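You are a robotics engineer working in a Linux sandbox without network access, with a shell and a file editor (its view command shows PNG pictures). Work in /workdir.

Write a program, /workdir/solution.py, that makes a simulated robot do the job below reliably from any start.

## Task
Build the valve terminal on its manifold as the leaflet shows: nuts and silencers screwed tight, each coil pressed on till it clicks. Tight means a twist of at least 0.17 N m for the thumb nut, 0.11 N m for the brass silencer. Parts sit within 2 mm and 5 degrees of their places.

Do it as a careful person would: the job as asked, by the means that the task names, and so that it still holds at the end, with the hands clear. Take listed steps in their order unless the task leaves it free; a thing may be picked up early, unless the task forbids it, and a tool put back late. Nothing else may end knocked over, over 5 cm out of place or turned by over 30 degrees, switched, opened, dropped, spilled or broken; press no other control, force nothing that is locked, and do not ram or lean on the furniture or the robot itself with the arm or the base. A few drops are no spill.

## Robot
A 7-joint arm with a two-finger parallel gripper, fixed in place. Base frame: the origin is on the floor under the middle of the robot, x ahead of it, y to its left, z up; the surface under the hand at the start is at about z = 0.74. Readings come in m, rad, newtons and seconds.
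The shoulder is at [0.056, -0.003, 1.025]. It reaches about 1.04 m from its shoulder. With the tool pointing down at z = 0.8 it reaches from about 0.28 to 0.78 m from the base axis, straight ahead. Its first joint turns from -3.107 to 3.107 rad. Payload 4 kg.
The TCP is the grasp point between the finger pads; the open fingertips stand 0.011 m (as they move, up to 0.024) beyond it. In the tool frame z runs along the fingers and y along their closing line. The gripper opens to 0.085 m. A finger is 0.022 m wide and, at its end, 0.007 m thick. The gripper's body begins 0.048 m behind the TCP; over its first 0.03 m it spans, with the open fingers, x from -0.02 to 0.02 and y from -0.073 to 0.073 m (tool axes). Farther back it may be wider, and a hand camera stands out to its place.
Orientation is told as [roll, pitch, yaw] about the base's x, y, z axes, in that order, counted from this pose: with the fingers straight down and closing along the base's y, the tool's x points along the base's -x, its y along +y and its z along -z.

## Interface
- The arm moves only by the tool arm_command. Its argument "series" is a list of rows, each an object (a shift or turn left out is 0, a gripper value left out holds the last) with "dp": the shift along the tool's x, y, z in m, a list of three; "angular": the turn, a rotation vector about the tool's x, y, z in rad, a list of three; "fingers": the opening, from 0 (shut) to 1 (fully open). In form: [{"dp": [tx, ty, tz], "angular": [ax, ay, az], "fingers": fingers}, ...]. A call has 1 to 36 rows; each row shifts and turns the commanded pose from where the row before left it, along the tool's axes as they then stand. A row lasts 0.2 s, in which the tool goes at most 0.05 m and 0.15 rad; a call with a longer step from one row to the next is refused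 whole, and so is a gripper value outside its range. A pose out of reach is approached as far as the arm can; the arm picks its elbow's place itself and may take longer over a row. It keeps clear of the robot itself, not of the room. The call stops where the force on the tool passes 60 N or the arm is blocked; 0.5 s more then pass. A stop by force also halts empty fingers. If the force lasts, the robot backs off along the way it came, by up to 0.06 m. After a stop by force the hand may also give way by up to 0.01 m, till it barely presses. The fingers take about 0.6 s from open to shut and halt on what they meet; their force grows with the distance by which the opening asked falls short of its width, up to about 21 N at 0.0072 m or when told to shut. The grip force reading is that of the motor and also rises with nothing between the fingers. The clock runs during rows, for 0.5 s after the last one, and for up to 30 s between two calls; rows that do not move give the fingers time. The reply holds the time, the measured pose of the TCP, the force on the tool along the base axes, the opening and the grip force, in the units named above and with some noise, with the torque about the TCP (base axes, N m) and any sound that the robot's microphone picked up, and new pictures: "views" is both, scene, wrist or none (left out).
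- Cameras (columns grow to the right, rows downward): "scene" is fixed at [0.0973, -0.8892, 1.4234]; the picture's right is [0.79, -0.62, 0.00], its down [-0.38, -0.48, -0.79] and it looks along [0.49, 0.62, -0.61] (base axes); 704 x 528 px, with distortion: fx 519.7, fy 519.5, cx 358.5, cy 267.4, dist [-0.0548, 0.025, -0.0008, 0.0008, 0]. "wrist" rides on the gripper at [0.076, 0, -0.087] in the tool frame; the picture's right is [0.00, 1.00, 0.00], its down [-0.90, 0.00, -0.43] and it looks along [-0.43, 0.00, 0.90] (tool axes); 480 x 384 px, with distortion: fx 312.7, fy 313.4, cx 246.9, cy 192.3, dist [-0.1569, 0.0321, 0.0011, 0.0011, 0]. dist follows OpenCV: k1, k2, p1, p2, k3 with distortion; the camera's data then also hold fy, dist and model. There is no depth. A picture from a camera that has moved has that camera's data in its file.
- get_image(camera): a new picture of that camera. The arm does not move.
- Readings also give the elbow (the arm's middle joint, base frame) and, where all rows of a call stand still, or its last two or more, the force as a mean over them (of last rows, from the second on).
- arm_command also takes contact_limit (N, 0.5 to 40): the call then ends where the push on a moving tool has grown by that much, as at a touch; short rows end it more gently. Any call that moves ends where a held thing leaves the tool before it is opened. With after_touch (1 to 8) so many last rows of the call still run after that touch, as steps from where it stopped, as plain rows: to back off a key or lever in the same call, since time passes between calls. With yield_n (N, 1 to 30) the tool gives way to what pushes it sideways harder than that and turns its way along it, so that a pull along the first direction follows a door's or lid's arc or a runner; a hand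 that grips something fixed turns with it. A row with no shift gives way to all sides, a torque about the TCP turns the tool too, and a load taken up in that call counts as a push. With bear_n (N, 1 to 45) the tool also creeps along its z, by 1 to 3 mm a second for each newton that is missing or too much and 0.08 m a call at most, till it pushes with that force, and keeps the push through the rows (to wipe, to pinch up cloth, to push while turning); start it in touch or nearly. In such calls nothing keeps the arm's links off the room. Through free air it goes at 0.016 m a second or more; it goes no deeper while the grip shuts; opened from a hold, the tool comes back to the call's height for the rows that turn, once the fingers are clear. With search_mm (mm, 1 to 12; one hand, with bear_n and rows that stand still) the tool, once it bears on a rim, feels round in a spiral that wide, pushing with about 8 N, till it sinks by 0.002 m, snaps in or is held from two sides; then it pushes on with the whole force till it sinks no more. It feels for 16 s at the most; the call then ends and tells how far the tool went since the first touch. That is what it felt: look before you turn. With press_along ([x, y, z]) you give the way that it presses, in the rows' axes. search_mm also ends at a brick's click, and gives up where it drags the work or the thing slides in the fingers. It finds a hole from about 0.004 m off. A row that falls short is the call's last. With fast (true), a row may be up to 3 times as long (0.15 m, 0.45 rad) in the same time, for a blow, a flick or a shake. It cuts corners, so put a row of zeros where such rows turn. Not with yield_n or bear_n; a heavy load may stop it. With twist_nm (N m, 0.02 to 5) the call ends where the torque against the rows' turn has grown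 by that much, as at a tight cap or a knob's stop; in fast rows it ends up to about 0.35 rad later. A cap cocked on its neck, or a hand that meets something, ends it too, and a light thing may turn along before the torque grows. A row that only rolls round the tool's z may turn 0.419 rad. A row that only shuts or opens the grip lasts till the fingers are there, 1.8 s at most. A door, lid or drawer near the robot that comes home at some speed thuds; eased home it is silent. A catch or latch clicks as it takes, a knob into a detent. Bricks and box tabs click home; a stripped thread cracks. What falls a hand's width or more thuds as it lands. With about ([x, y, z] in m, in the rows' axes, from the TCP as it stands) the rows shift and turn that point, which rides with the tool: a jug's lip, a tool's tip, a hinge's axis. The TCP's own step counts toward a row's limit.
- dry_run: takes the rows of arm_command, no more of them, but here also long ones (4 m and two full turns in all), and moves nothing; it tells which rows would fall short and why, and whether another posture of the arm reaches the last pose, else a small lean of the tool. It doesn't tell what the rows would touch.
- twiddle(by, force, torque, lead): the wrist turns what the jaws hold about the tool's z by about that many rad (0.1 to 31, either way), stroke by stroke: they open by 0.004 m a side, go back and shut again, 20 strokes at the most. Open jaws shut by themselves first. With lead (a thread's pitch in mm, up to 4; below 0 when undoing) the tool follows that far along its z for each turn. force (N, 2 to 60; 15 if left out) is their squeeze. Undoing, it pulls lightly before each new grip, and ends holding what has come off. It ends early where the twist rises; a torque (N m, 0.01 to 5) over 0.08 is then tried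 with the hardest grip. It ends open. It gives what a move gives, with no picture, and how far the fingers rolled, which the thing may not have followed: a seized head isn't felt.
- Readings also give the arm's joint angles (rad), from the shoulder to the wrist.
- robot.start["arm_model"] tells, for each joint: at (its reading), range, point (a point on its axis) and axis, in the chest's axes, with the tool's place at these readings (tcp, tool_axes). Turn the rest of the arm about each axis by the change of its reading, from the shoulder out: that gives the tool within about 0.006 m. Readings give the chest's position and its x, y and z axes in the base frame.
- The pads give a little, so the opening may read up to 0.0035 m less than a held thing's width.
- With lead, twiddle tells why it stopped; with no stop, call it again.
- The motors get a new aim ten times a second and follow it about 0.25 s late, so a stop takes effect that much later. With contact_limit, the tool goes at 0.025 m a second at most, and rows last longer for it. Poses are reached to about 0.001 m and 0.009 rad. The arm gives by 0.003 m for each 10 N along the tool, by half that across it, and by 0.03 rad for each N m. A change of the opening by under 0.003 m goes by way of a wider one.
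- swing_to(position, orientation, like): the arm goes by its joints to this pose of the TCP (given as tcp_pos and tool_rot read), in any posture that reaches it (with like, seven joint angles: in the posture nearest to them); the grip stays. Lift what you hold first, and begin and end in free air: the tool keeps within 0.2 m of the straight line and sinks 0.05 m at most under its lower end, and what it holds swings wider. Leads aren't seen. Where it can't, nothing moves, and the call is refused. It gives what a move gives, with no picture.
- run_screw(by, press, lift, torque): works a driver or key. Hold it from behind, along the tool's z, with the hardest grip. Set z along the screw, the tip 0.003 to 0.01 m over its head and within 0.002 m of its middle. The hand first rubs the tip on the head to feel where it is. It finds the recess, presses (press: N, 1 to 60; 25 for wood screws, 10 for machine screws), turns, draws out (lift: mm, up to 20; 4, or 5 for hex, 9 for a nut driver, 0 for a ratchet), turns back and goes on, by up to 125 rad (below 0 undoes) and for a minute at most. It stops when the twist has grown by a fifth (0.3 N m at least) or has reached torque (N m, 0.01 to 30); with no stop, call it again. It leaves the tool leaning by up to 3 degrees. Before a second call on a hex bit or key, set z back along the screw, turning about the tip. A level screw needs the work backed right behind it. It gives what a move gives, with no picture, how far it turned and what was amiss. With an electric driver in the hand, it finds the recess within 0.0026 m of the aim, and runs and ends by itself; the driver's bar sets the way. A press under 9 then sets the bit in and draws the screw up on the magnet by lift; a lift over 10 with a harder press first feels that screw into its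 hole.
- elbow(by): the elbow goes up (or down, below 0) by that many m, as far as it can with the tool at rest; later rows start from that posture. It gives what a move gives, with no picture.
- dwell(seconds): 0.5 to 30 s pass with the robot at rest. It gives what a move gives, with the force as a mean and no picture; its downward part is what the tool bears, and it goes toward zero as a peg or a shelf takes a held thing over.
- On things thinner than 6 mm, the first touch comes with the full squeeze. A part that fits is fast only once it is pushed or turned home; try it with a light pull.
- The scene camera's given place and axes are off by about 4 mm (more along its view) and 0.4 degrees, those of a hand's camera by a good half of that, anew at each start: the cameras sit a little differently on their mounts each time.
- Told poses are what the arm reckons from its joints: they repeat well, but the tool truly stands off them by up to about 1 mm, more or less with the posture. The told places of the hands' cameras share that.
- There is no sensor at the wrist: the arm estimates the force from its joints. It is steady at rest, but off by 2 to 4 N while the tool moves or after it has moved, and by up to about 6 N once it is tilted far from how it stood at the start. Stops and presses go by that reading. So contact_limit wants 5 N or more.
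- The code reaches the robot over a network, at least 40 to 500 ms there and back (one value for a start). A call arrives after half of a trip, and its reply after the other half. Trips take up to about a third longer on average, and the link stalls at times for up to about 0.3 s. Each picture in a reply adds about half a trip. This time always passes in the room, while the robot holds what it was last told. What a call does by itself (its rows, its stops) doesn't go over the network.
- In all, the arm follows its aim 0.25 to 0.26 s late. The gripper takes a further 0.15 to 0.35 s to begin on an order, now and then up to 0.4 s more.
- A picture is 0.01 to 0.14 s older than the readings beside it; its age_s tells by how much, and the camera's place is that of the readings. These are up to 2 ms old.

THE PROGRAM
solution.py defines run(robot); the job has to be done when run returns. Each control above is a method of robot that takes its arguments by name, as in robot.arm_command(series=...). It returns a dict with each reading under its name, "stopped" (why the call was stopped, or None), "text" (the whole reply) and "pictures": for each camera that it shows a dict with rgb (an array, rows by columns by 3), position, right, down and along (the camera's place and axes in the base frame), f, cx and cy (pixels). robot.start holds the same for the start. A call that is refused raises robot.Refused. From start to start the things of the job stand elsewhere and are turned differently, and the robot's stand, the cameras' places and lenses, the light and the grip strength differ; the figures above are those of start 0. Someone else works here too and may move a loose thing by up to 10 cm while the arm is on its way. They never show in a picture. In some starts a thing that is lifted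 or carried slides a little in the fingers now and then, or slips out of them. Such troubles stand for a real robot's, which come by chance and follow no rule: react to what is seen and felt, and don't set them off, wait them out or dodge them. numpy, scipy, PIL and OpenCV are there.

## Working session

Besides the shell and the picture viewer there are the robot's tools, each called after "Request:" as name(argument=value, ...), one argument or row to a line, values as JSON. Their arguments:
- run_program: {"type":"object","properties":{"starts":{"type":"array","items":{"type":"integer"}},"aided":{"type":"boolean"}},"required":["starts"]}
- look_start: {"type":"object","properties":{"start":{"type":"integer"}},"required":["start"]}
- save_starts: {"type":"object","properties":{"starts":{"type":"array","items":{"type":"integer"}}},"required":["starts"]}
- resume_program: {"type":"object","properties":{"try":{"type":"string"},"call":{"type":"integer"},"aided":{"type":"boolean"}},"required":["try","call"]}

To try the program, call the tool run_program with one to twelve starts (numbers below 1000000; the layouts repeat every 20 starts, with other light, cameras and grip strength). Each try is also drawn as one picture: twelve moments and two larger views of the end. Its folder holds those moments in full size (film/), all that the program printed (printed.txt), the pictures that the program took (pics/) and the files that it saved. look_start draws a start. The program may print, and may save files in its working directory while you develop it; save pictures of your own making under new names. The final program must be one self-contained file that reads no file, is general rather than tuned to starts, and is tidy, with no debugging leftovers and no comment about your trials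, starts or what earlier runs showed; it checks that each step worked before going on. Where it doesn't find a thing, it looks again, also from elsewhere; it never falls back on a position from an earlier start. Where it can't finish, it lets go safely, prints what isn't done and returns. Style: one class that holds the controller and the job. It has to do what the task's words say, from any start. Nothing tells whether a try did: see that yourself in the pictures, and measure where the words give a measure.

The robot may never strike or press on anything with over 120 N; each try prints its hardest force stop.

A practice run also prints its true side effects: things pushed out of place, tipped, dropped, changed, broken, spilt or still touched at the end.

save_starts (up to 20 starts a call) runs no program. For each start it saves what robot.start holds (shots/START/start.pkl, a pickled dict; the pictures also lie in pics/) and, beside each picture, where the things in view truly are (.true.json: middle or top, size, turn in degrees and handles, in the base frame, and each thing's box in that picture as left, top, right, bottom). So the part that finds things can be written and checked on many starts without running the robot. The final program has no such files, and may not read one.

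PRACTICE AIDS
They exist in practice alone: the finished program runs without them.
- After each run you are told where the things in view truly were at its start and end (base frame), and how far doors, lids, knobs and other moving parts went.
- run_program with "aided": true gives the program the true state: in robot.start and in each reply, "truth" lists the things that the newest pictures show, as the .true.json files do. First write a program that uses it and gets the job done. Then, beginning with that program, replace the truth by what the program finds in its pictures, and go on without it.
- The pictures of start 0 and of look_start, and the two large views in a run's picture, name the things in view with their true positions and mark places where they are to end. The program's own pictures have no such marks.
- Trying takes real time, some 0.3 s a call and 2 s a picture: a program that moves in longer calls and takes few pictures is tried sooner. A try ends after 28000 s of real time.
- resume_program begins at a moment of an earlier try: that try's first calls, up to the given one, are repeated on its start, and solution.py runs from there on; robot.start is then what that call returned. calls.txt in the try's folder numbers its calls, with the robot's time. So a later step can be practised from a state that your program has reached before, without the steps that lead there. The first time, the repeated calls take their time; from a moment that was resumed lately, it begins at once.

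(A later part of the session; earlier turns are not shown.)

```bash
cd /workdir; cat src/1_head.py
```

```text
"""Builds the pneumatic valve terminal on its manifold, in the order of the leaflet.

The wrist camera is calibrated on the manifold's hole pattern.  Parts are found by fitting
their shapes to the pictures, gripped where a model of the hand clears everything around
them, measured again in the fingers and fed onto their seats by touch.  A part that lies,
stands on its head or is only reached with a leaning hand is first stood on a free spot.

Lengths are in millimetres and angles in radians; a pose is a 4 x 4 matrix.
"""
from contextlib import suppress
from functools import lru_cache
from itertools import product
from types import SimpleNamespace as Record

import cv2
import numpy as np
from numpy.linalg import inv, norm
from scipy.optimize import least_squares
from scipy.spatial.transform import Rotation

X, Y, Z = np.eye(3)
PI = np.pi


# ---------------------------------------------------------------------------- geometry

def shift(x=0.0, y=0.0, z=0.0):
    pose = np.eye(4)
    pose[:3, 3] = x, y, z
    return pose


def turn(rotation_vector):
    pose = np.eye(4)
    pose[:3, :3] = cv2.Rodrigues(np.array(rotation_vector, float))[0]
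    return pose


def rotation_of(pose):
    return Rotation.from_matrix(pose[:3, :3]).as_rotvec()


def angle_between(a, b):
    return np.arctan2(norm(np.cross(a, b)), a @ b)


def turn_onto(a, b):
    """The shortest rotation vector that takes the direction a to b."""
    return unit(np.cross(a, b)) * angle_between(a, b)


def turn_about(point, rotation_vector):
    return shift(*point) @ turn(rotation_vector) @ shift(*-point)


def moved_to(pose, position):
    pose = pose.copy()
    pose[:3, 3] = position
    return pose


def apply(pose, points):
    return np.asarray(points, float) @ pose[:3, :3].T + pose[:3, 3]


def unit(vectors):
    return vectors / np.maximum(norm(vectors, axis=-1, keepdims=True), 1e-12)


def wrap(angle):
    return (angle + PI) % (2 * PI) - PI


def ramp(value, low, high):
    return np.clip((value - low) / (high - low), 0, 1)


def packed(values):
    """A map of values from -1 to 1, as bytes."""
    return np.uint8(np.clip(values, -1, 1) * 127 + 128.5)


def unpacked(image):
    return (image - np.float32(128)) / 127 if image.dtype == np.uint8 else image


def box(x, y, z, colour=None, rounded=False):
    """A solid block; each extent is a (from, to) pair, or one number for both ways."""
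    low, high = np.array([sorted(e) if np.ndim(e) else (-e, e) for e in (x, y, z)], float).T
    return Record(pose=shift(*(low + high) / 2), half=(high - low) / 2, colour=colour,
                  rounded=rounded)


def rod(radius, z, colour=None, x=0.0, y=0.0):
    """A solid upright cylinder."""
    return box((x - radius, x + radius), (y - radius, y + radius), z, colour, rounded=True)


def spot(radius, z, colour=None, x=0.0):
    """A hole's mouth or a round mark on a level face."""
    return rod(radius, (z - 0.02, z + 0.02), colour, x)


def placed(pose, solids):
    return [Record(**{**vars(s), "pose": pose @ s.pose}) for s in solids]


def distance(solids, points, far=60.0):
    """Signed distance from each point to the nearest solid, at most `far`."""
    flat = points.reshape(-1, 3)
    nearest = np.full(len(flat), far)
    low, high = flat.min(0) - far, flat.max(0) + far
    for s in solids:
        centre, axes = s.pose[:3, 3], s.pose[:3, :3]
        extent = np.abs(axes) @ s.half
        if (centre + extent < low).any() or (centre - extent > high).any():
            continue
        x, y, z = np.abs(axes.T @ (flat - centre).T)
        if s.rounded:
            side = np.hypot(x, y) - s.half[0]
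        else:
            side = _outside(x - s.half[0], y - s.half[1])
        nearest = np.minimum(nearest, _outside(side, z - s.half[2]))
    return nearest.reshape(points.shape[:-1])


def _outside(a, b):
    return np.where((a > 0) & (b > 0), np.sqrt(a * a + b * b), np.maximum(a, b))


def trace(solids, eye, points):
    """At what share of the way to each point the ray from the eye meets a solid, and which."""
    shares, indices = np.full(len(points), np.inf), np.full(len(points), -1)
    rays = points - eye
    for index, s in enumerate(solids):
        origin = (eye - s.pose[:3, 3]) @ s.pose[:3, :3]
        ray = s.pose[:3, :3].T @ rays.T + 1e-9
        middle, spread = -origin[:, None] / ray, s.half[:, None] / np.abs(ray)
        if s.rounded:
            square = ray[0] ** 2 + ray[1] ** 2
            middle[:2] = -(origin[:2] @ ray[:2]) / square
            inside = middle[0] ** 2 - (origin[:2] @ origin[:2] - s.half[0] ** 2) / square
            spread[:2] = np.sqrt(np.maximum(inside, 0))
        enters, leaves = (middle - spread).max(0), (middle + spread).min(0)
        hit = (enters < leaves) & (enters > 0) & (enters < shares)
        shares[hit], indices[hit] = enters[hit], index
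    return shares, indices


def edges(solids, eye, spacing, most=24):
    """Points along the solids' edges and outlines as seen from the eye, with the edges' ways."""
    points, ways = [], []
    for s in solids:
        half, lines = s.half + 0.01, []
        if s.rounded:
            angles = np.linspace(0, 2 * PI, max(14, int(6 * half[0] / spacing)), endpoint=False)
            ring = np.c_[np.cos(angles), np.sin(angles), 0 * angles]
            x, y, z = (eye - s.pose[:3, 3]) @ s.pose[:3, :3]
            for end in (-1, 1) if half[2] > 0.5 else (np.sign(z),):
                points.append(apply(s.pose, (ring + end * Z) * half))
                ways.append(ring[:, [1, 0, 2]] * (-1, 1, 1) @ s.pose[:3, :3].T)
            spread = np.arccos(min(half[0] / max(np.hypot(x, y), 1e-6), 1))
            lines = [(np.array([np.cos(a), np.sin(a), 0]), 2)
                     for a in np.arctan2(y, x) + np.array([spread, -spread])]
        else:
            lines = [(np.roll((0, a, b), k), k) for k in range(3) for a in (-1, 1) for b in (-1, 1)]
        for middle, k in lines:
            count = min(int(2 * half[k] / spacing), most)
            ticks = (2 * np.arange(count) + 1 - count) / max(count, 1)
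            points.append(apply(s.pose, (middle + np.outer(ticks, np.eye(3)[k])) * half))
            ways.append(np.broadcast_to(s.pose[:3, k], (count, 3)))
    return np.concatenate(points), np.concatenate(ways)


def skin(solids, spacing):
    """Points spread over the surfaces of the solids."""
    points = []
    for s in solids:
        ticks = [np.linspace(-1, 1, int(2 * h / spacing) + 2) for h in s.half]
        grid = np.stack(np.meshgrid(*ticks), -1).reshape(-1, 3)
        grid = grid[np.abs(grid).max(1) == 1]
        if s.rounded:
            grid[:, :2] = unit(grid[:, :2]) * np.abs(grid[:, :2]).max(1, keepdims=True)
        points.append(apply(s.pose, grid * s.half))
    return np.concatenate(points)


# ---------------------------------------------------------------------------- the robot

DOWN = turn(PI * Y)
SHOULDER = np.array([60.0, 0.0, 1025.0])
UPPER_ARM, FOREARM, HAND_LENGTH = 420.8, 314.3, 309.5
NEAREST, REACH = 285.0, 724.0
HOME = np.array([440.0, 0.0, 1050.0])
FULLY_OPEN = 85.0
CAMERA_AT = np.array([76.0, 0.0, -87.0])
CAMERA_SIGHT = unit(np.array([-0.31, 0.0, 0.95]))
HOVER, RELEASE = 45.0, 8
GIVE = 0.33  # how far the arm gives for each newton along the tool
ROW_SHIFT, ROW_TURN, ROW_ROLL, ROWS_PER_CALL = 46.0, 0.145, 0.41, 36


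def fingertip(opening):
    """How far the fingertips stand beyond the TCP."""
    return np.sqrt(57.15 ** 2 - (opening / 2 - 5.5) ** 2) - 32.4


def finger_solids(opening):
    pad, tip = opening / 2, fingertip(opening)
    solids = []
    for side in (-1, 1):
        solids += [box(11, (side * pad, side * (pad + 7)), (tip - 38, tip)),
                   box(8, (side * (pad + 7), side * (pad + 13.5)), (tip - 38, tip - 6.5)),
                   box(14, (side * pad, side * (pad + 20)), (tip - 45, tip - 38)),
                   box(18, (side * pad, side * (pad + 33)), (tip - 56, tip - 45)),
                   box(20, (0, side * min(pad + 43, 74)), (-50, tip - 56))]
    return solids


HAND_BODY = [box(20, 74, (-100, -50)), rod(40, (-200, -100)), rod(48, (-350, -200)),
             box((-57, -30), 22, (-121, -83)), box((37, 100), 16, (-125, -82)),
             box((37, 81), 50, (-168, -136))]
BODY_POINTS = skin(HAND_BODY, 14)


@lru_cache(maxsize=None)
def finger_points(opening, spacing):
    return skin(finger_solids(min(opening, FULLY_OPEN)), spacing)


# ---------------------------------------------------------------------------- the parts
# A part's frame lies in the middle of its foot, with z up and x along its length.

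HOLE_ROW = (-23, -11, 0, 11, 23)


def block_shape(colour):
    return [box(31.8, 10.85, (0, 26), colour)] + [spot(2.75, 0, "hole", x) for x in HOLE_ROW]


def valve_shape(colour):
    return block_shape(colour) + [rod(3.6, (26, 46), x=19), spot(3, 26, "yellow", -26)]


SHAPES = {
    "seal plate": [box(31.9, 10.9, (0, 4), "green")]
    + [spot(2.8, z, x=x) for x in HOLE_ROW for z in (0, 4)],
    "blue valve": valve_shape("blue"),
    "red valve": valve_shape("red"),
    "blanking block": block_shape("dark"),
    "clamp bar": [box(120.8, 8.85, (0, 8), "yellow")]
    + [spot(3.5, z, x=x) for x in (-110, 110) for z in (0, 8)],
    "thumb nut": [rod(11.8, (6, 18), "knurl"), rod(6.8, (0, 6)),
                  spot(3.1, 18, "hole"), spot(3.3, 0, "hole")],
    "solenoid coil": [rod(10.7, (0, 14), "dark"), rod(10.8, (14, 20.5), "yellow"),
                      rod(10.65, (20.5, 26.5), "dark"), rod(4.1, (26.5, 31.5))],
    "brass silencer": [rod(9.85, (17, 39.5), "brown"), rod(10.3, (7.5, 17)), rod(5, (0, 7.5)),
                       rod(8, (30, 42), "brown")],
}
NEEDED = {"seal plate": 5, "clamp bar": 1, "blue valve": 2, "red valve": 2, "brass silencer": 2,
          "solenoid coil": 4, "blanking block": 1, "thumb nut": 2}
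FLAT_PARTS = ("seal plate", "clamp bar")
GOOD_MATCH = 0.68
FAIR_MATCH = {kind: 0.6 if kind == "thumb nut" else 0.5 for kind in NEEDED}
SKINS = {kind: skin(shape, 4.0) for kind, shape in SHAPES.items()}
MIDDLES = {kind: (points.min(0) + points.max(0)) / 2 for kind, points in SKINS.items()}
# The middle of what catches the eye in a picture of each part.
MARKS = {**MIDDLES, "brass silencer": 29 * Z, "blue valve": 14 * Z, "red valve": 14 * Z}

# Each colour as log(red / green) + j log(blue / green) against the bench, with its spread of hue.
HUES = {"green": (-0.73 - 0.5j, 0.3), "blue": (-0.42 + 0.53j, 0.35), "red": (0.95 - 0.1j, 0.3),
        "yellow": (0.15 - 0.85j, 0.16), "brown": (0.32 - 0.48j, 0.13)}

# Patches on and around a nut's side: weight, radius, and offsets across and along from its head.
KNURL_PATCHES = ((0.75, 12, np.linspace(-11, 11, 12), (-4, -2, 0, 2, 4)),
                 (0.35, 6.8, (-4, -2, 0, 2, 4), (-8.5, -9.5, -10.5)),
                 (-0.35, 6.8, (-4, -2, 0, 2, 4), (8.5, 9.5, 10.5)),
                 (-0.3, 0, (-10.5, 10.5), (-11, -9.5, 9.5, 11)),
                 (-0.45, 0, (-16.5, -15, 15, 16.5), (-4, 0, 4)))


def is_round(kind):
    return SHAPES[kind][0].rounded


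def middle_of(part):
    return apply(part.pose, MIDDLES[part.kind])


def spun(attitude, count, span=2 * PI):
    """An attitude, turned about the vertical in even steps."""
    return [turn(k * span / count * Z) @ attitude for k in range(count)]


def rest_attitudes(kind):
    """The ways in which a part is mostly found."""
    if is_round(kind):
        return [np.eye(4), DOWN] + spun(turn(PI / 2 * Y), 16) + spun(turn(PI / 4 * Y), 10)
    if "valve" in kind:
        return spun(np.eye(4), 24)
    return spun(np.eye(4), 48 if kind == "clamp bar" else 12, PI)


def fallen_attitudes(kind):
    """The further ways in which a part may lie or lean after a fall."""
    if is_round(kind):
        tilts = ((1, 0, 6), (3, 0, 14), (5, 0, 14), (6, 0, 10), (7, 0, 6))
    elif kind == "clamp bar":
        tilts = ((0.4, 0, 96), (0, 2, 96))
    else:
        tilts = ([(0, roll, 18) for roll in (0, 1, 2)]
                 + [(pitch, roll, 18) for pitch in (1, 2, 3) for roll in (-1, 0, 1, 2)]
                 + [(4, roll, 8) for roll in (0, 2)])
    return [attitude for pitch, roll, count in tilts
            for attitude in spun(turn(pitch * PI / 8 * Y) @ turn(roll * PI / 4 * X), count)]


def look_alikes(part):
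    """Other poses in which the part's main body would take about the same room."""
    if part.kind in FLAT_PARTS:
        turns = []
    elif is_round(part.kind):
        turns = [DOWN]
    else:
        turns = [turn(a * PI * Z) @ turn(b * PI / 2 * X)
                 for a in range(1 + ("valve" in part.kind)) for b in range(4)][1:]
    heights = {"thumb nut": (9, 12), "solenoid coil": (13.5,), "brass silencer": (25,)}
    return [part.pose @ shift(z=z) @ t @ shift(z=-z)
            for t in turns for z in heights.get(part.kind, (13,))]


def twins(kind, pose):
    """The poses that can't be told from this one."""
    if "valve" in kind:
        return [pose]
    if not is_round(kind):
        return [pose, pose @ turn(PI * Z)]
    first = np.arctan2(pose[2, 1], pose[2, 0])
    return [pose @ turn((first + k * PI / 12) * Z) for k in range(24)]


def list_grips(width, spins, centre, asides, depths, steepest, cost=0.0, flat=False, waist=None):
    """Tool poses in a part's frame, the fingertips aside of and past a centre (x, z).

    `asides` and `depths` stand in the order of preference, and `steepest` counts steps of
    15 degrees.  A round part must have enough of its `waist` (from, to) between the pads.
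    """
    grips, pitches = [], np.arange(-steepest, steepest + 1) * PI / 12
    for spin, (i, aside), (k, depth), pitch in product(
            spins, enumerate(asides), enumerate(depths), pitches):
        slant = turn(pitch * Y) @ shift(aside) if waist else shift(aside) @ turn(pitch * Y)
        tips = (shift(centre[0], 0, centre[1]) @ turn(spin * PI * Z) @ DOWN @ slant
                @ shift(z=depth - flat * 11 * abs(np.tan(pitch))))
        price = cost + (0.4 + 0.5 * flat) * ((i + 1) // 2) + 0.3 * k + (2 + 4 * flat) * abs(pitch)
        if waist:
            x, _, z = apply(inv(tips), np.arange(waist[0] + 0.5, waist[1])[:, None] * Z).T
            contact = np.sum((np.abs(x) < 10.5) & (z < -0.5))
            price += 3 * ramp(contact, 11, 5) if contact >= 5 else np.inf
        final = pitch == aside == 0 if waist else abs(pitch) < 0.55 and centre[0] == 0
        if price < np.inf:
            grips.append(Record(pose=tips @ shift(z=-fingertip(width)), width=width, cost=price,
                                anchor=apply(tips, -3 * Z), final=final, rough=False))
    return grips


def block_grips(ways_round):
    return (list_grips(64, (0.5, -0.5)[:ways_round], (0, 13), [0], (2, -2, -6), 9)
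            + list_grips(22, (0, 1)[:ways_round], (0, 13), (0, -15, 15), (2, -3, -6), 8, 0.6))


def rough_grips(kind, pose):
    """Grips that take a part in any pose by whatever comes between the pads.

    They cost more the less squarely the pads meet it, and only serve to get it into the open.
    """
    points, grips = skin(SHAPES[kind], 2.0) - MIDDLES[kind], []
    leans = [0 * Z] + [lean * apply(way, X) for lean in (0.3, 0.65) for way in spun(np.eye(4), 6)]
    for lean, level in product(leans, spun(DOWN, 24)):
        axes = moved_to(inv(pose) @ turn(lean) @ level, MIDDLES[kind])
        x, y, z = (points @ axes[:3, :3]).T
        for aside, depth in product(np.linspace(x.min(), x.max(), int(np.ptp(x) / 60) * 2 + 5),
                                    (3.5, 7, 12, 18)):
            tips = z[np.abs(x - aside) < 11].min() + depth
            beyond = np.maximum(np.abs(x - aside) - 11, z - tips)
            between = np.c_[x, y, z][beyond < 0]
            low, high = between[:, 1].min(), between[:, 1].max()
            askew = (between[between[:, 1] > high - 1].mean(0)
                     - between[between[:, 1] < low + 1].mean(0))[[0, 2]]
            taper, width = np.ptp(y[beyond < 4]) - (high - low), int(high - low) + 1
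            if width < 70 and taper < 5:
                tool = axes @ shift(aside, (low + high) / 2, tips)
                cost = (0.6 * taper + norm(askew) / 8 + 6 / depth + norm(lean)
                        + 2 * abs(aside) / np.ptp(x))
                grips.append(Record(pose=tool @ shift(z=-fingertip(width)), width=width, cost=cost,
                                    anchor=apply(tool, -3 * Z), final=False, rough=True))
    return grips


VALVE_GRIPS = block_grips(2) + list_grips(8, np.arange(16) / 8, (19, 36), [0], [0], 4, 3.0)
GRIPS = {
    "seal plate": list_grips(22, [0], (0, 4), (0, -14, 14), [3.6], 3, flat=True)
    + list_grips(64, [0.5], (0, 4), [0], [3.6], 3, 3.0, flat=True),
    "clamp bar": list_grips(18, [0], (0, 8), (22, 0, 42, -22, -42), [7.5], 2, flat=True),
    "blue valve": VALVE_GRIPS, "red valve": VALVE_GRIPS, "blanking block": block_grips(1),
    "thumb nut": list_grips(24, [0], (0, 12), (0, -6, 6), (5, 2.5, 0, -2.5), 9, waist=(6, 18)),
    "solenoid coil": list_grips(22, [0], (0, 14), (0, -6, 6), (1, 4, -3), 9, waist=(0, 27)),
    "brass silencer": list_grips(20, [0], (0, 27), (0, -6, 6), (2, -1, -4), 9, waist=(17, 42)),
}

# Ways to come onto a part: how much wider than it the fingers stand, by what angle they stand
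# askew, so that they turn it as they shut, and what that costs.
APPROACHES = ((18, 0, 0.0), (12, 0, 0.3), (7, 0, 0.9), (21, 0.25, 2.0), (21, -0.25, 2.0),
              (40, 0.5, 3.5), (40, -0.5, 3.5))
# The turns from facing the robot at which a lying part is easiest to stand up.
SIDEWAYS = (1.1, -1.1, 1.6, -1.6, 0.7, -0.7)


# ---------------------------------------------------------------------------- the station
# The station's frame lies in the middle of the manifold's top face, with x towards the
# fittings at its back and y towards valve place 1.

TABLE_HEIGHT = 740.0
TABLE, BOARD = -34.0, -26.0
RESTS = {"seal plate": -18.0, "clamp bar": -16.0}
PLACES = (76, 38, 0, -38, -76)
VALVE_ORDER = ("blue valve", "red valve", "blanking block", "blue valve", "red valve")
AIR_HOLES = np.array([(x, y, 0.0) for y in PLACES for x in (-11, 0, 11)])
STUDS = ((-10, -110), (-10, 110))
PORTS = ((18, 148), (18, -148))
MANIFOLD = ([box(57, 178, (TABLE - 20, BOARD), "ground"), box(38, 130, (BOARD, 0)),
             box(38, (130, 166), (BOARD, 0), "dark"), box(38, (-166, -130), (BOARD, 0), "dark")]
            + [box((38, 53.5), (y - 13, y + 13), (-19, -10), "blue") for y in PLACES]
            + [box((x - 2.5, x + 2.5), (y - 2.5, y + 2.5), (0, 12))
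               for y in PLACES for x in (-23, 23)]
            + [rod(4, (BOARD, BOARD + 1), x=x, y=y) for x in (-48, 48) for y in (-170, 170)]
            + [rod(3.5, (0, 48), x=x, y=y) for x, y in STUDS])
SURVEY = ((-170, 0), (-170, 190), (-170, 380), (20, 400), (200, 350), (60, 210), (60, -200),
          (210, -330), (20, -380), (-170, -380), (-170, -190))

# How high over its seat a part meets what guides it, and how high it rests once it is guided.
LEAD_IN = {"seal plate": (12, 0.8), "blue valve": (8, 0), "red valve": (8, 0),
           "blanking block": (8, 0), "clamp bar": (18, 0), "thumb nut": (9.5, 5.6),
           "solenoid coil": (20, 1.5), "brass silencer": (7, 3.3)}

# Where a part is tried around its seat: twice in the middle, then in two rings.
PROBES = [0 * X] * 2 + [apply(turn((first + k) * PI / 3 * Z), radius * X)
                        for radius, first in ((1.3, 0), (2.4, 0.5)) for k in (0, 3, 1, 4, 2, 5)]

# For each threaded part: its width, how high over its foot the fingertips turn it, and the
# twist (N m) that it has to bear.
THREADS = {"thumb nut": Record(width=24, tips=5, twist=0.17),
           "brass silencer": Record(width=20, tips=29, twist=0.11)}
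PITCH, STROKE = 1.0, 5.6

# The kit of the next workplace, with its leaflet.
NEIGHBOURS = [box((-86, 154), (-900, -459), (TABLE - 20, BOARD), "ground"),
              box((-68, 50), (-900, -485), (TABLE, -4), "mixed"),
              rod(25, (TABLE, -6), "mixed", 110, -510), rod(13, (TABLE, 90), "mixed", 110, -510),
              box((-86, 154), (-900, -560), (TABLE, 70), "mixed"),
              box((190, 400), (-1000, -555), (TABLE, 270), "mixed")]

# The leaflet in its own frame, the rack in that of its seal plates and the board in the bar's.
LEAFLET_POSE = shift(205, 0, TABLE) @ turn(0.524 * Y)
LEAFLET = ([box((-5, 10), 214, (0, 305), "mixed")]
           + placed(turn(-0.524 * Y), [box((0, 160), 214, (0, 3), "mixed")]))
RACK = [box(40, 106, (-16, -8), "dark"), box(17, 104, (-8, -0.5))]
FITTINGS_BOARD = ([box(125, (-158, 22), (-38, -10), "ground")]
                  + [box((x - 4, x + 4), 17, (-10, -0.5)) for x in (-70, 70)]
                  + [rod(10, (-10, -2), x=x, y=-77) for x in (-80, -35)])
```

```bash
cd /workdir; cat src/2_arm.py
```

```text
class ValveTerminalJob:
    """The arm's controller, its eyes and the assembly job."""

    def __init__(self, robot):
        self.robot = robot
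        self.clicked = False
        self._note(robot.start)
        self.aim = self.tool.copy()
        self.mount = np.eye(4)
        self.white = None
        self.station = None
        self.fixtures = {}
        self.parts = []
        self.held = None
        self.failed_grips = []
        self.unseen_places = []
        self.doubts = []

    # ------------------------------------------------------------------------ moving

    def _note(self, reply):
        self.reply = reply
        attitude = turn(Rotation.from_euler("xyz", reply["tool_rot"]).as_rotvec()) @ DOWN
        self.tool = moved_to(attitude, 1000 * np.array(reply["tcp_pos"]))
        self.opening = float(np.clip(1000 * reply["width"], 0, FULLY_OPEN))
        self.clicked |= any(line.startswith("heard") and ("snap" in line or "click" in line)
                            for line in reply["text"].splitlines())
        return reply

    def _follow(self, poses, opening=None, **options):
        """Sends one row for each pose; False if the arm was stopped or fell short."""
        for first in range(0, len(poses), ROWS_PER_CALL):
            rows = []
            for pose in poses[first:first + ROWS_PER_CALL]:
                step = inv(self.aim) @ pose
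                rows.append({"dp": (step[:3, 3] / 1000).tolist(),
                             "angular": rotation_of(step).tolist()})
                self.aim = pose
            if opening is not None:
                rows[0]["fingers"] = opening / FULLY_OPEN
            stopped = self._note(self.robot.arm_command(series=rows, **options))["stopped"]
            lag = inv(self.aim) @ self.tool
            if stopped or norm(lag[:3, 3]) > 15 or norm(rotation_of(lag)) > 0.15:
                self.aim = self.tool.copy()
                return False
        if norm(self.reply["contact_force"]) < 4:
            gain = 1.0 if norm(lag[:3, 3]) > 3 or norm(rotation_of(lag)) > 0.02 else 0.4
            self.aim = self.aim @ shift(*gain * lag[:3, 3]) @ turn(gain * rotation_of(lag))
        return True

    @staticmethod
    def _wrist(tool):
        """The wrist's distance from the shoulder and its three angles, with the elbow up."""
        wrist = apply(tool, -HAND_LENGTH * Z) - SHOULDER
        span = norm(wrist)
        along = wrist / span
        above = unit(Z - along * along[2])
        forward = min((span ** 2 + UPPER_ARM ** 2 - FOREARM ** 2) / (2 * span), UPPER_ARM)
        elbow = forward * along + np.sqrt(UPPER_ARM ** 2 - forward ** 2) * above
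        forearm = unit(wrist - elbow)
        hinge = unit(np.cross(forearm, tool[:3, 2]))
        return Record(span=span, swivel=angle_between(hinge, np.cross(Z, along)),
                      bend=angle_between(forearm, tool[:3, 2]),
                      roll=np.arctan2(hinge @ tool[:3, 0], -hinge @ tool[:3, 1]))

    def _reaches(self, tool):
        wrist = self._wrist(tool)
        return (NEAREST <= wrist.span <= REACH and wrist.swivel < 1.8 and 0.28 < wrist.bend < 1.98
                and abs(wrist.roll) < 2.97)

    @staticmethod
    def _within_reach(tool):
        """The pose, moved level towards the robot or away from it as the arm's length asks."""
        wrist = apply(tool, -HAND_LENGTH * Z) - SHOULDER
        limits = np.sqrt(np.maximum(np.array([NEAREST, REACH]) ** 2 - wrist[2] ** 2, 0))
        return shift(*np.clip(norm(wrist[:2]), *limits) * unit(wrist[:2]) - wrist[:2]) @ tool

    @staticmethod
    def _lean_and_yaw(tool):
        lean = turn_onto(-Z, tool[:3, 2])
        level = turn(-lean) @ tool
        return lean, np.arctan2(-level[0, 1], level[1, 1])

    def _line(self, start, goal, stride=ROW_SHIFT, roll=None):
        """Poses along a straight line.

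        Given the wrist's roll at the start, they turn the way round that its range allows.
        """
        (lean0, yaw0), (lean1, yaw1) = self._lean_and_yaw(start), self._lean_and_yaw(goal)
        travel = goal[:3, 3] - start[:3, 3]

        def between(share, spin):
            attitude = turn(lean0 + share * (lean1 - lean0)) @ turn((yaw0 + share * spin) * Z)
            return moved_to(attitude @ DOWN, start[:3, 3] + share * travel)

        spin = wrap(yaw1 - yaw0)
        if roll is not None and (abs(spin) > 0.05 or norm(travel[:2]) > 20):
            roll = self._roll_after(roll, [between(s, spin) for s in np.linspace(0, 1, 9)])
            spin -= roll - wrap(roll)
        count = int(max(norm(travel) / stride, (abs(spin) + norm(lean1 - lean0)) / ROW_TURN)) + 1
        return [between(k / count, spin) for k in range(1, count + 1)]

    def _roll_after(self, roll, poses):
        return np.unwrap([roll] + [self._wrist(pose).roll for pose in poses])[-1]

    def _slide(self, goal, stride=ROW_SHIFT, **options):
        return self._follow(self._line(self.aim, goal, stride), **options)

    def _settle(self, goal):
        """Goes slowly to a pose nearby, and corrects what the arm falls short by."""
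        self._slide(goal, 5.0)
        for _ in range(2):
            if norm(self.tool[:2, 3] - goal[:2, 3]) > 0.35:
                self._slide(goal)

    def _roll(self, angle, pitch=0.0, stride=ROW_ROLL, **options):
        """Turns the tool about its z, and follows a thread of this pitch."""
        count = int(abs(angle) / stride) + 1
        return self._follow([self.aim @ turn(a * Z) @ shift(z=pitch * a / (2 * PI))
                             for a in np.linspace(0, angle, count + 1)[1:]], **options)

    def _grip(self, opening):
        self._note(self.robot.arm_command(series=[{"fingers": min(opening / FULLY_OPEN, 1.0)}]))

    def _obstacles(self, without=None):
        solids = [s for group in self.fixtures.values() for s in group]
        for part in self.parts:
            if part is not without and part is not self.held:
                solids += placed(part.pose, SHAPES[part.kind])
        return solids

    def _route(self, goal, opening):
        """Rows to a pose: straight if that is free, else over the top, else round the front.

        A held part is carried no higher than it has to be.
        """
        points = np.vstack([finger_points(round(max(self.opening, opening or 0)), 11), BODY_POINTS])
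        if self.held:
            points = np.vstack([points, skin(placed(self.held.grip, SHAPES[self.held.kind]), 11)])
        solids, roll_now = self._obstacles(), self.reply["joint angles"][6]

        def room(pose):
            return distance(solids, apply(pose, points), 20.0).min()

        def is_free(pose):
            wrist = self._wrist(pose)
            return wrist.bend >= least_bend and wrist.swivel < 1.9 and room(pose) >= least_room

        def raised(pose, height, back=0.0, upright=False):
            if upright:
                pose = moved_to(turn(-self._lean_and_yaw(pose)[0]) @ pose, pose[:3, 3])
            rise = max(TABLE_HEIGHT + height - pose[2, 3], 0)
            return self._within_reach(shift(*-back * unit(pose[:2, 3]), rise) @ pose)

        def low_route():
            line = [self.aim] + self._line(self.aim, goal, 30, roll_now)
            rises = [next((h for h in range(0, 150, 10) if room(shift(z=h) @ pose) > 17), 150)
                     for pose in line]
            return [self._within_reach(shift(z=max(rises[max(k - 1, 0):k + 2])) @ pose)
                    for k, pose in enumerate(line)] + [goal]

        least_room = min(14.0, room(self.aim) - 0.5, room(goal) - 0.5)
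        least_bend = min(0.45, self._wrist(self.aim).bend - 0.03, self._wrist(goal).bend - 0.03)
        routes = [[goal], low_route()] if self.held else [[goal]]
        for height, *middle in ((90,), (90, 0, True), (165, 0, True), (165, 100, True),
                                (220, 200, True)):
            routes.append([raised(self.aim, height), raised(self.aim, height, *middle),
                           raised(goal, height, *middle), raised(goal, height), goal])
        for corners in routes:
            poses, roll = [self.aim], roll_now
            for corner in corners:
                if norm(corner - poses[-1]) > 1e-6 or corner is goal:
                    leg = [self._within_reach(p) for p in self._line(poses[-1], corner, 42, roll)]
                    poses, roll = poses + leg, self._roll_after(roll, leg)
            if all(map(is_free, poses[1:-1] + [(a + b) / 2 for a, b in zip(poses, poses[1:])])):
                break
        path = [poses[0]]
        for pose in poses[1:]:
            far = norm(pose[:3, 3] - path[-1][:3, 3]) > ROW_SHIFT
            path += self._line(path[-1], pose) if far else [pose]
        return path[1:]

    def _travel(self, goal, opening=None):
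        """Goes to a pose through free air, in the arm's usual posture; False if it can't."""
        for attempt in range(2):
            if attempt:
                if self.held and not self._still_held():
                    return False
                self._go_home()
            arrived = self._follow(self._route(goal, opening), opening)
            _, _, elbow_swing, _, _, wrist_bend, _ = self.reply["joint angles"]
            if arrived and wrist_bend > 0:
                if abs(elbow_swing) > 0.6 and abs(self._wrist(self.tool).roll) < 2.6:
                    self._note(self.robot.elbow(by=0.3))
                return True
        return False

    def _go_home(self):
        """Lifts the hand clear and swings it to the bench's front, elbow up and wrist mid-way."""
        self.aim = self.tool.copy()
        self._follow([self._within_reach(shift(z=rise) @ self.tool)
                      for rise in np.arange(0, max(HOME[2] - self.tool[2, 3], 1), 25.0)])
        bearing = float(np.arctan2(self.tool[1, 3], self.tool[0, 3]))
        with suppress(self.robot.Refused):
            self._note(self.robot.swing_to(
                position=(apply(turn(bearing * Z), HOME) / 1000).tolist(),
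                orientation=[0, 0, wrap(bearing + PI)], like=[bearing, 0.3, 0, 1.5, 0, 1.3, 0]))
        self.aim = self.tool.copy()

    # ------------------------------------------------------------------------ seeing

    def _view(self, picture, on_wrist=True):
        told = np.eye(4)
        u, _, v = np.linalg.svd(np.array([picture[k] for k in ("right", "down", "along")]).T)
        told[:3, :3], told[:3, 3] = u @ v, 1000 * np.array(picture["position"])
        lens = np.array([[picture["f"], 0, picture["cx"]],
                         [0, picture.get("fy", picture["f"]), picture["cy"]], [0, 0, 1]])
        return Record(rgb=np.asarray(picture["rgb"]), told=told, lens=lens, tool=self.tool,
                      pose=told @ self.mount if on_wrist else told, opening=self.opening,
                      dist=np.array(picture.get("dist", np.zeros(5)), float), on_wrist=on_wrist)

    def _snap(self):
        """A wrist picture with the arm at rest."""
        self._note(self.robot.dwell(seconds=0.5))
        view = self._view(self.robot.get_image(camera="wrist")["pictures"]["wrist"])
        if self.white is not None:
            self._prepare(view)
        return view

    @staticmethod
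    def _project(view, points, pose=None):
        pose = view.pose if pose is None else pose
        local = (points - pose[:3, 3]) @ pose[:3, :3]
        x, y = np.moveaxis(local[..., :2] / np.maximum(local[..., 2:], 1.0), -1, 0)
        r2 = np.minimum(x * x + y * y, 2.0)
        k1, k2, p1, p2, k3 = view.dist
        radial = 1 + r2 * (k1 + r2 * (k2 + r2 * k3))
        bent = np.stack([x * (radial + 2 * p1 * y + 2 * p2 * x) + p2 * r2,
                         y * (radial + 2 * p2 * x + 2 * p1 * y) + p1 * r2], -1)
        return np.clip(bent * np.diag(view.lens)[:2] + view.lens[:2, 2], -3000, 3000)

    @staticmethod
    def _at_height(view, pixels, height):
        """Where the rays through the pixels meet a level plane."""
        flat = cv2.undistortPoints(np.array(pixels, float).reshape(-1, 1, 2), view.lens, view.dist)
        rays = np.c_[flat[:, 0], np.ones(len(flat))] @ view.pose[:3, :3].T
        return view.pose[:3, 3] + rays * (height - view.pose[2, 3]) / np.minimum(rays[:, 2:], -0.05)

    def _look(self, target, span, unlike=(), yaws=None, leans=(0.0, 0.3, 0.55, 0.8)):
        """Looks at a point from about `span` away, from another side than the views `unlike`."""
        outwards = unit(np.r_[target[:2] - SHOULDER[:2], 0])
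        roll_now = self.reply["joint angles"][6]
        solids, points = self._obstacles(), np.vstack([finger_points(FULLY_OPEN, 11), BODY_POINTS])
        if yaws is None:
            yaws = self._lean_and_yaw(self.aim)[1] + np.arange(16) * PI / 8
        options = []
        for yaw in yaws:
            for lean in leans:
                attitude = turn(lean * np.cross(outwards, Z)) @ turn(yaw * Z) @ DOWN
                sight = apply(attitude, CAMERA_SIGHT)
                alike = max([sight @ unit(target - v.pose[:3, 3]) for v in unlike], default=0)
                for extra in (0, 30, 70):
                    eye = target - (span + extra) * sight
                    tool = moved_to(attitude, eye - apply(attitude, CAMERA_AT))
                    if self._reaches(tool):
                        wrist = self._wrist(tool)
                        cost = (0.4 * abs(wrist.roll - roll_now) + 2 * ramp(wrist.bend, 0.6, 0.3)
                                + 5 * ramp(abs(wrist.roll), 2.75, 2.97) + lean + extra / 50
                                + 4 * (1 + sight[2]) + 3 * ramp(alike, 0.87, 1))
                        options.append((cost, tool, eye))
        options.sort(key=lambda option: option[0])
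        around = target + 13 * np.array([X, -X, Y, -Y])
        exposed = around[distance(solids, around) > 0]
        best = None
        for cost, tool, eye in options:
            if best and cost > best[0]:
                break
            if distance(solids, apply(tool, points), 15.0).min() < 15:
                continue
            if len(exposed):
                rays = exposed + np.linspace(0.08, 0.9, 40)[:, None, None] * (eye - exposed)
                cost += 3 * np.mean(distance(solids, rays, 1.0).min(0) < 0)
            if not best or cost < best[0]:
                best = cost, tool
        if not best:
            return None
        self._travel(best[1], FULLY_OPEN)
        return self._snap()

    # ------------------------------------------------------------------------ the manifold

    @staticmethod
    def _dark_dots(view):
        """Centres of small round dark spots on a bright ground."""
        grey = cv2.cvtColor(view.rgb, cv2.COLOR_RGB2GRAY).astype(np.float32)
        disc = cv2.getStructuringElement(cv2.MORPH_ELLIPSE, (19, 19))
        ground = cv2.morphologyEx(grey, cv2.MORPH_CLOSE, disc)
        depth = 1 - grey / np.maximum(ground, 1)
        mask = (depth > 0.5) & (ground > 0.45 * np.median(grey))
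        _, labels, stats, _ = cv2.connectedComponentsWithStats(mask.astype(np.uint8))
        dots = []
        for label, (_, _, w, h, area) in enumerate(stats):
            if 5 <= area <= 200 and area > 0.55 * w * h and max(w, h) <= 2 * min(w, h):
                rows, cols = np.nonzero(cv2.dilate((labels == label).astype(np.uint8), None))
                weights = ramp(depth[rows, cols], 0.15, 0.7)
                dots.append(np.average(np.c_[cols, rows], axis=0, weights=weights))
        return np.array(dots).reshape(-1, 2)

    def _match_manifold(self, view):
        """The station's rough pose, facing the robot, from the pattern of air holes; or None."""
        dots = self._dark_dots(view)
        if len(dots) < 10:
            return None
        dots = self._at_height(view, dots, TABLE_HEIGHT - TABLE)
        best = 9.0, None
        for a, b in np.argwhere(np.abs(norm(dots[:, None] - dots, axis=2) - 152) < 5):
            across = dots[a] - dots[b]
            pose = shift(*(dots[a] + dots[b]) / 2) @ turn(np.arctan2(-across[0], across[1]) * Z)
            misses = norm(apply(pose, AIR_HOLES)[:, None] - dots, axis=2).min(1)
            score = np.exp(-(misses / 2.5) ** 2).sum()
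            if score > best[0] and pose[:2, 0] @ pose[:2, 3] > 0:
                best = score, pose
        return best[1]

    @staticmethod
    def _sample(image, pixels):
        grid = pixels.reshape(len(pixels), -1, 2).astype(np.float32)
        values = cv2.remap(image, grid, None, cv2.INTER_LINEAR, borderMode=cv2.BORDER_REPLICATE)
        return unpacked(values).reshape(pixels.shape[:-1] + image.shape[2:])

    def _calibrate(self, views, guess):
        """Fits the station's pose and the camera's true mount; False unless the holes agree."""
        dots = [self._dark_dots(view) for view in views]

        def poses(p):
            return shift(*p[:3]) @ turn(p[3] * Z), shift(*p[4:7]) @ turn(p[7:])

        def predicted(p):
            station, mount = poses(p)
            return [self._project(v, apply(station, AIR_HOLES), v.told @ mount) for v in views]

        p = np.r_[guess[:3, 3], rotation_of(guess)[2], np.zeros(6)]
        for gate in (12.0, 5.0, 2.5):
            matches = []
            for holes, found in zip(predicted(p), dots):
                offsets = np.r_[found, [(-99, -99)]][None] - holes[:, None]
                trials = offsets.reshape(-1, 2)
                trials = np.r_[[(0, 0)], trials[norm(trials, axis=1) < gate]]
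                misses = norm(offsets[None] - trials[:, None, None], axis=3)
                misses = misses[np.minimum(misses.min(2), 3).sum(1).argmin()]
                seen = misses.min(1) < 2.5
                matches.append((seen, found[misses.argmin(1)[seen]]))

            def residuals(p):
                errors = [(holes[seen] - found).ravel()
                          for holes, (seen, found) in zip(predicted(p), matches)]
                priors = np.r_[(p[2] - TABLE_HEIGHT + TABLE) / 1.0, p[4:7] / 3, p[7:] / 0.004]
                return np.concatenate(errors + [priors])

            fit = least_squares(residuals, p, loss="soft_l1", x_scale="jac")
            p = fit.x
        agreeing = np.sum(norm(fit.fun[:-7].reshape(-1, 2), axis=1) < 0.7)
        if agreeing < 0.85 * len(AIR_HOLES) * len(views):
            return False
        self.station, self.mount = poses(p)
        for view in views:
            view.pose = view.told @ self.mount
        return True

    def _station_hints(self):
        """Where to look for the manifold: by the green seal plates, then all along the bench."""
        view = self._view(self.robot.start["pictures"]["scene"], on_wrist=False)
        rgb = view.rgb / np.median(view.rgb, axis=(0, 1))
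        rows, cols = np.nonzero(rgb[..., 1] > 1.4 * rgb[..., [0, 2]].max(2) + 0.05)
        hints = []
        if len(rows):
            pixels = np.c_[cols, rows][::len(rows) // 600 + 1]
            green = self._at_height(view, pixels, TABLE_HEIGHT + 20)
            close = norm(green[:, None] - green, axis=2) < 110
            rack = green[close[close.sum(1).argmax()]].mean(0)
            hints.append(rack - 120 * unit(np.r_[rack[:2], 0]))
        return hints + [np.array([560 * np.cos(a), 560 * np.sin(a), TABLE_HEIGHT])
                        for a in (0, 0.4, -0.4, 0.8, -0.8, 1.2, -1.2)]

    def _find_station(self):
        """Finds the manifold and calibrates the camera on it; gives the views that this took."""
        for hint in self._station_hints():
            yaw = np.arctan2(hint[1], hint[0]) + PI
            first = self._look(hint, 350, yaws=yaw + np.array([PI / 2, -PI / 2]))
            self.station = first and self._match_manifold(first)
            if self.station is None:
                continue
            self.fixtures = {"table": [box(2000, 2000, (0, TABLE_HEIGHT), "ground")],
                             "manifold": placed(self.station, MANIFOLD),
                             "neighbours": placed(self.station, NEIGHBOURS),
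                             "leaflet": placed(self.station @ shift(-15) @ LEAFLET_POSE,
                                               [box((0, 90), 310, (0, 310))])}
            side = np.sign(self.reply["joint angles"][6])
            views = [first] + [self._look(self.station[:3, 3], 200, leans=(0.0, 0.2),
                                          yaws=yaw + side * spin * PI * np.array([1, 0.8]))
                               for spin in (0.5, 0.0, -0.5)]
            views = [view for view in views if view]
            if len(views) > 2 and any(self._calibrate(views, self.station @ shift(x, y))
                                      for y in (0, 38, -38) for x in (0, 11, -11)):
                self.fixtures["manifold"] = placed(self.station, MANIFOLD)
                table = self.station[2, 3] + TABLE
                self.fixtures["table"] = [box(2000, 2000, (0, table), "ground")]
                self.white = np.median([view.rgb[::8, ::8] for view in views], axis=(0, 1, 2))
                for view in views:
                    self._prepare(view)
                return views
        raise RuntimeError("the manifold wasn't found")
```

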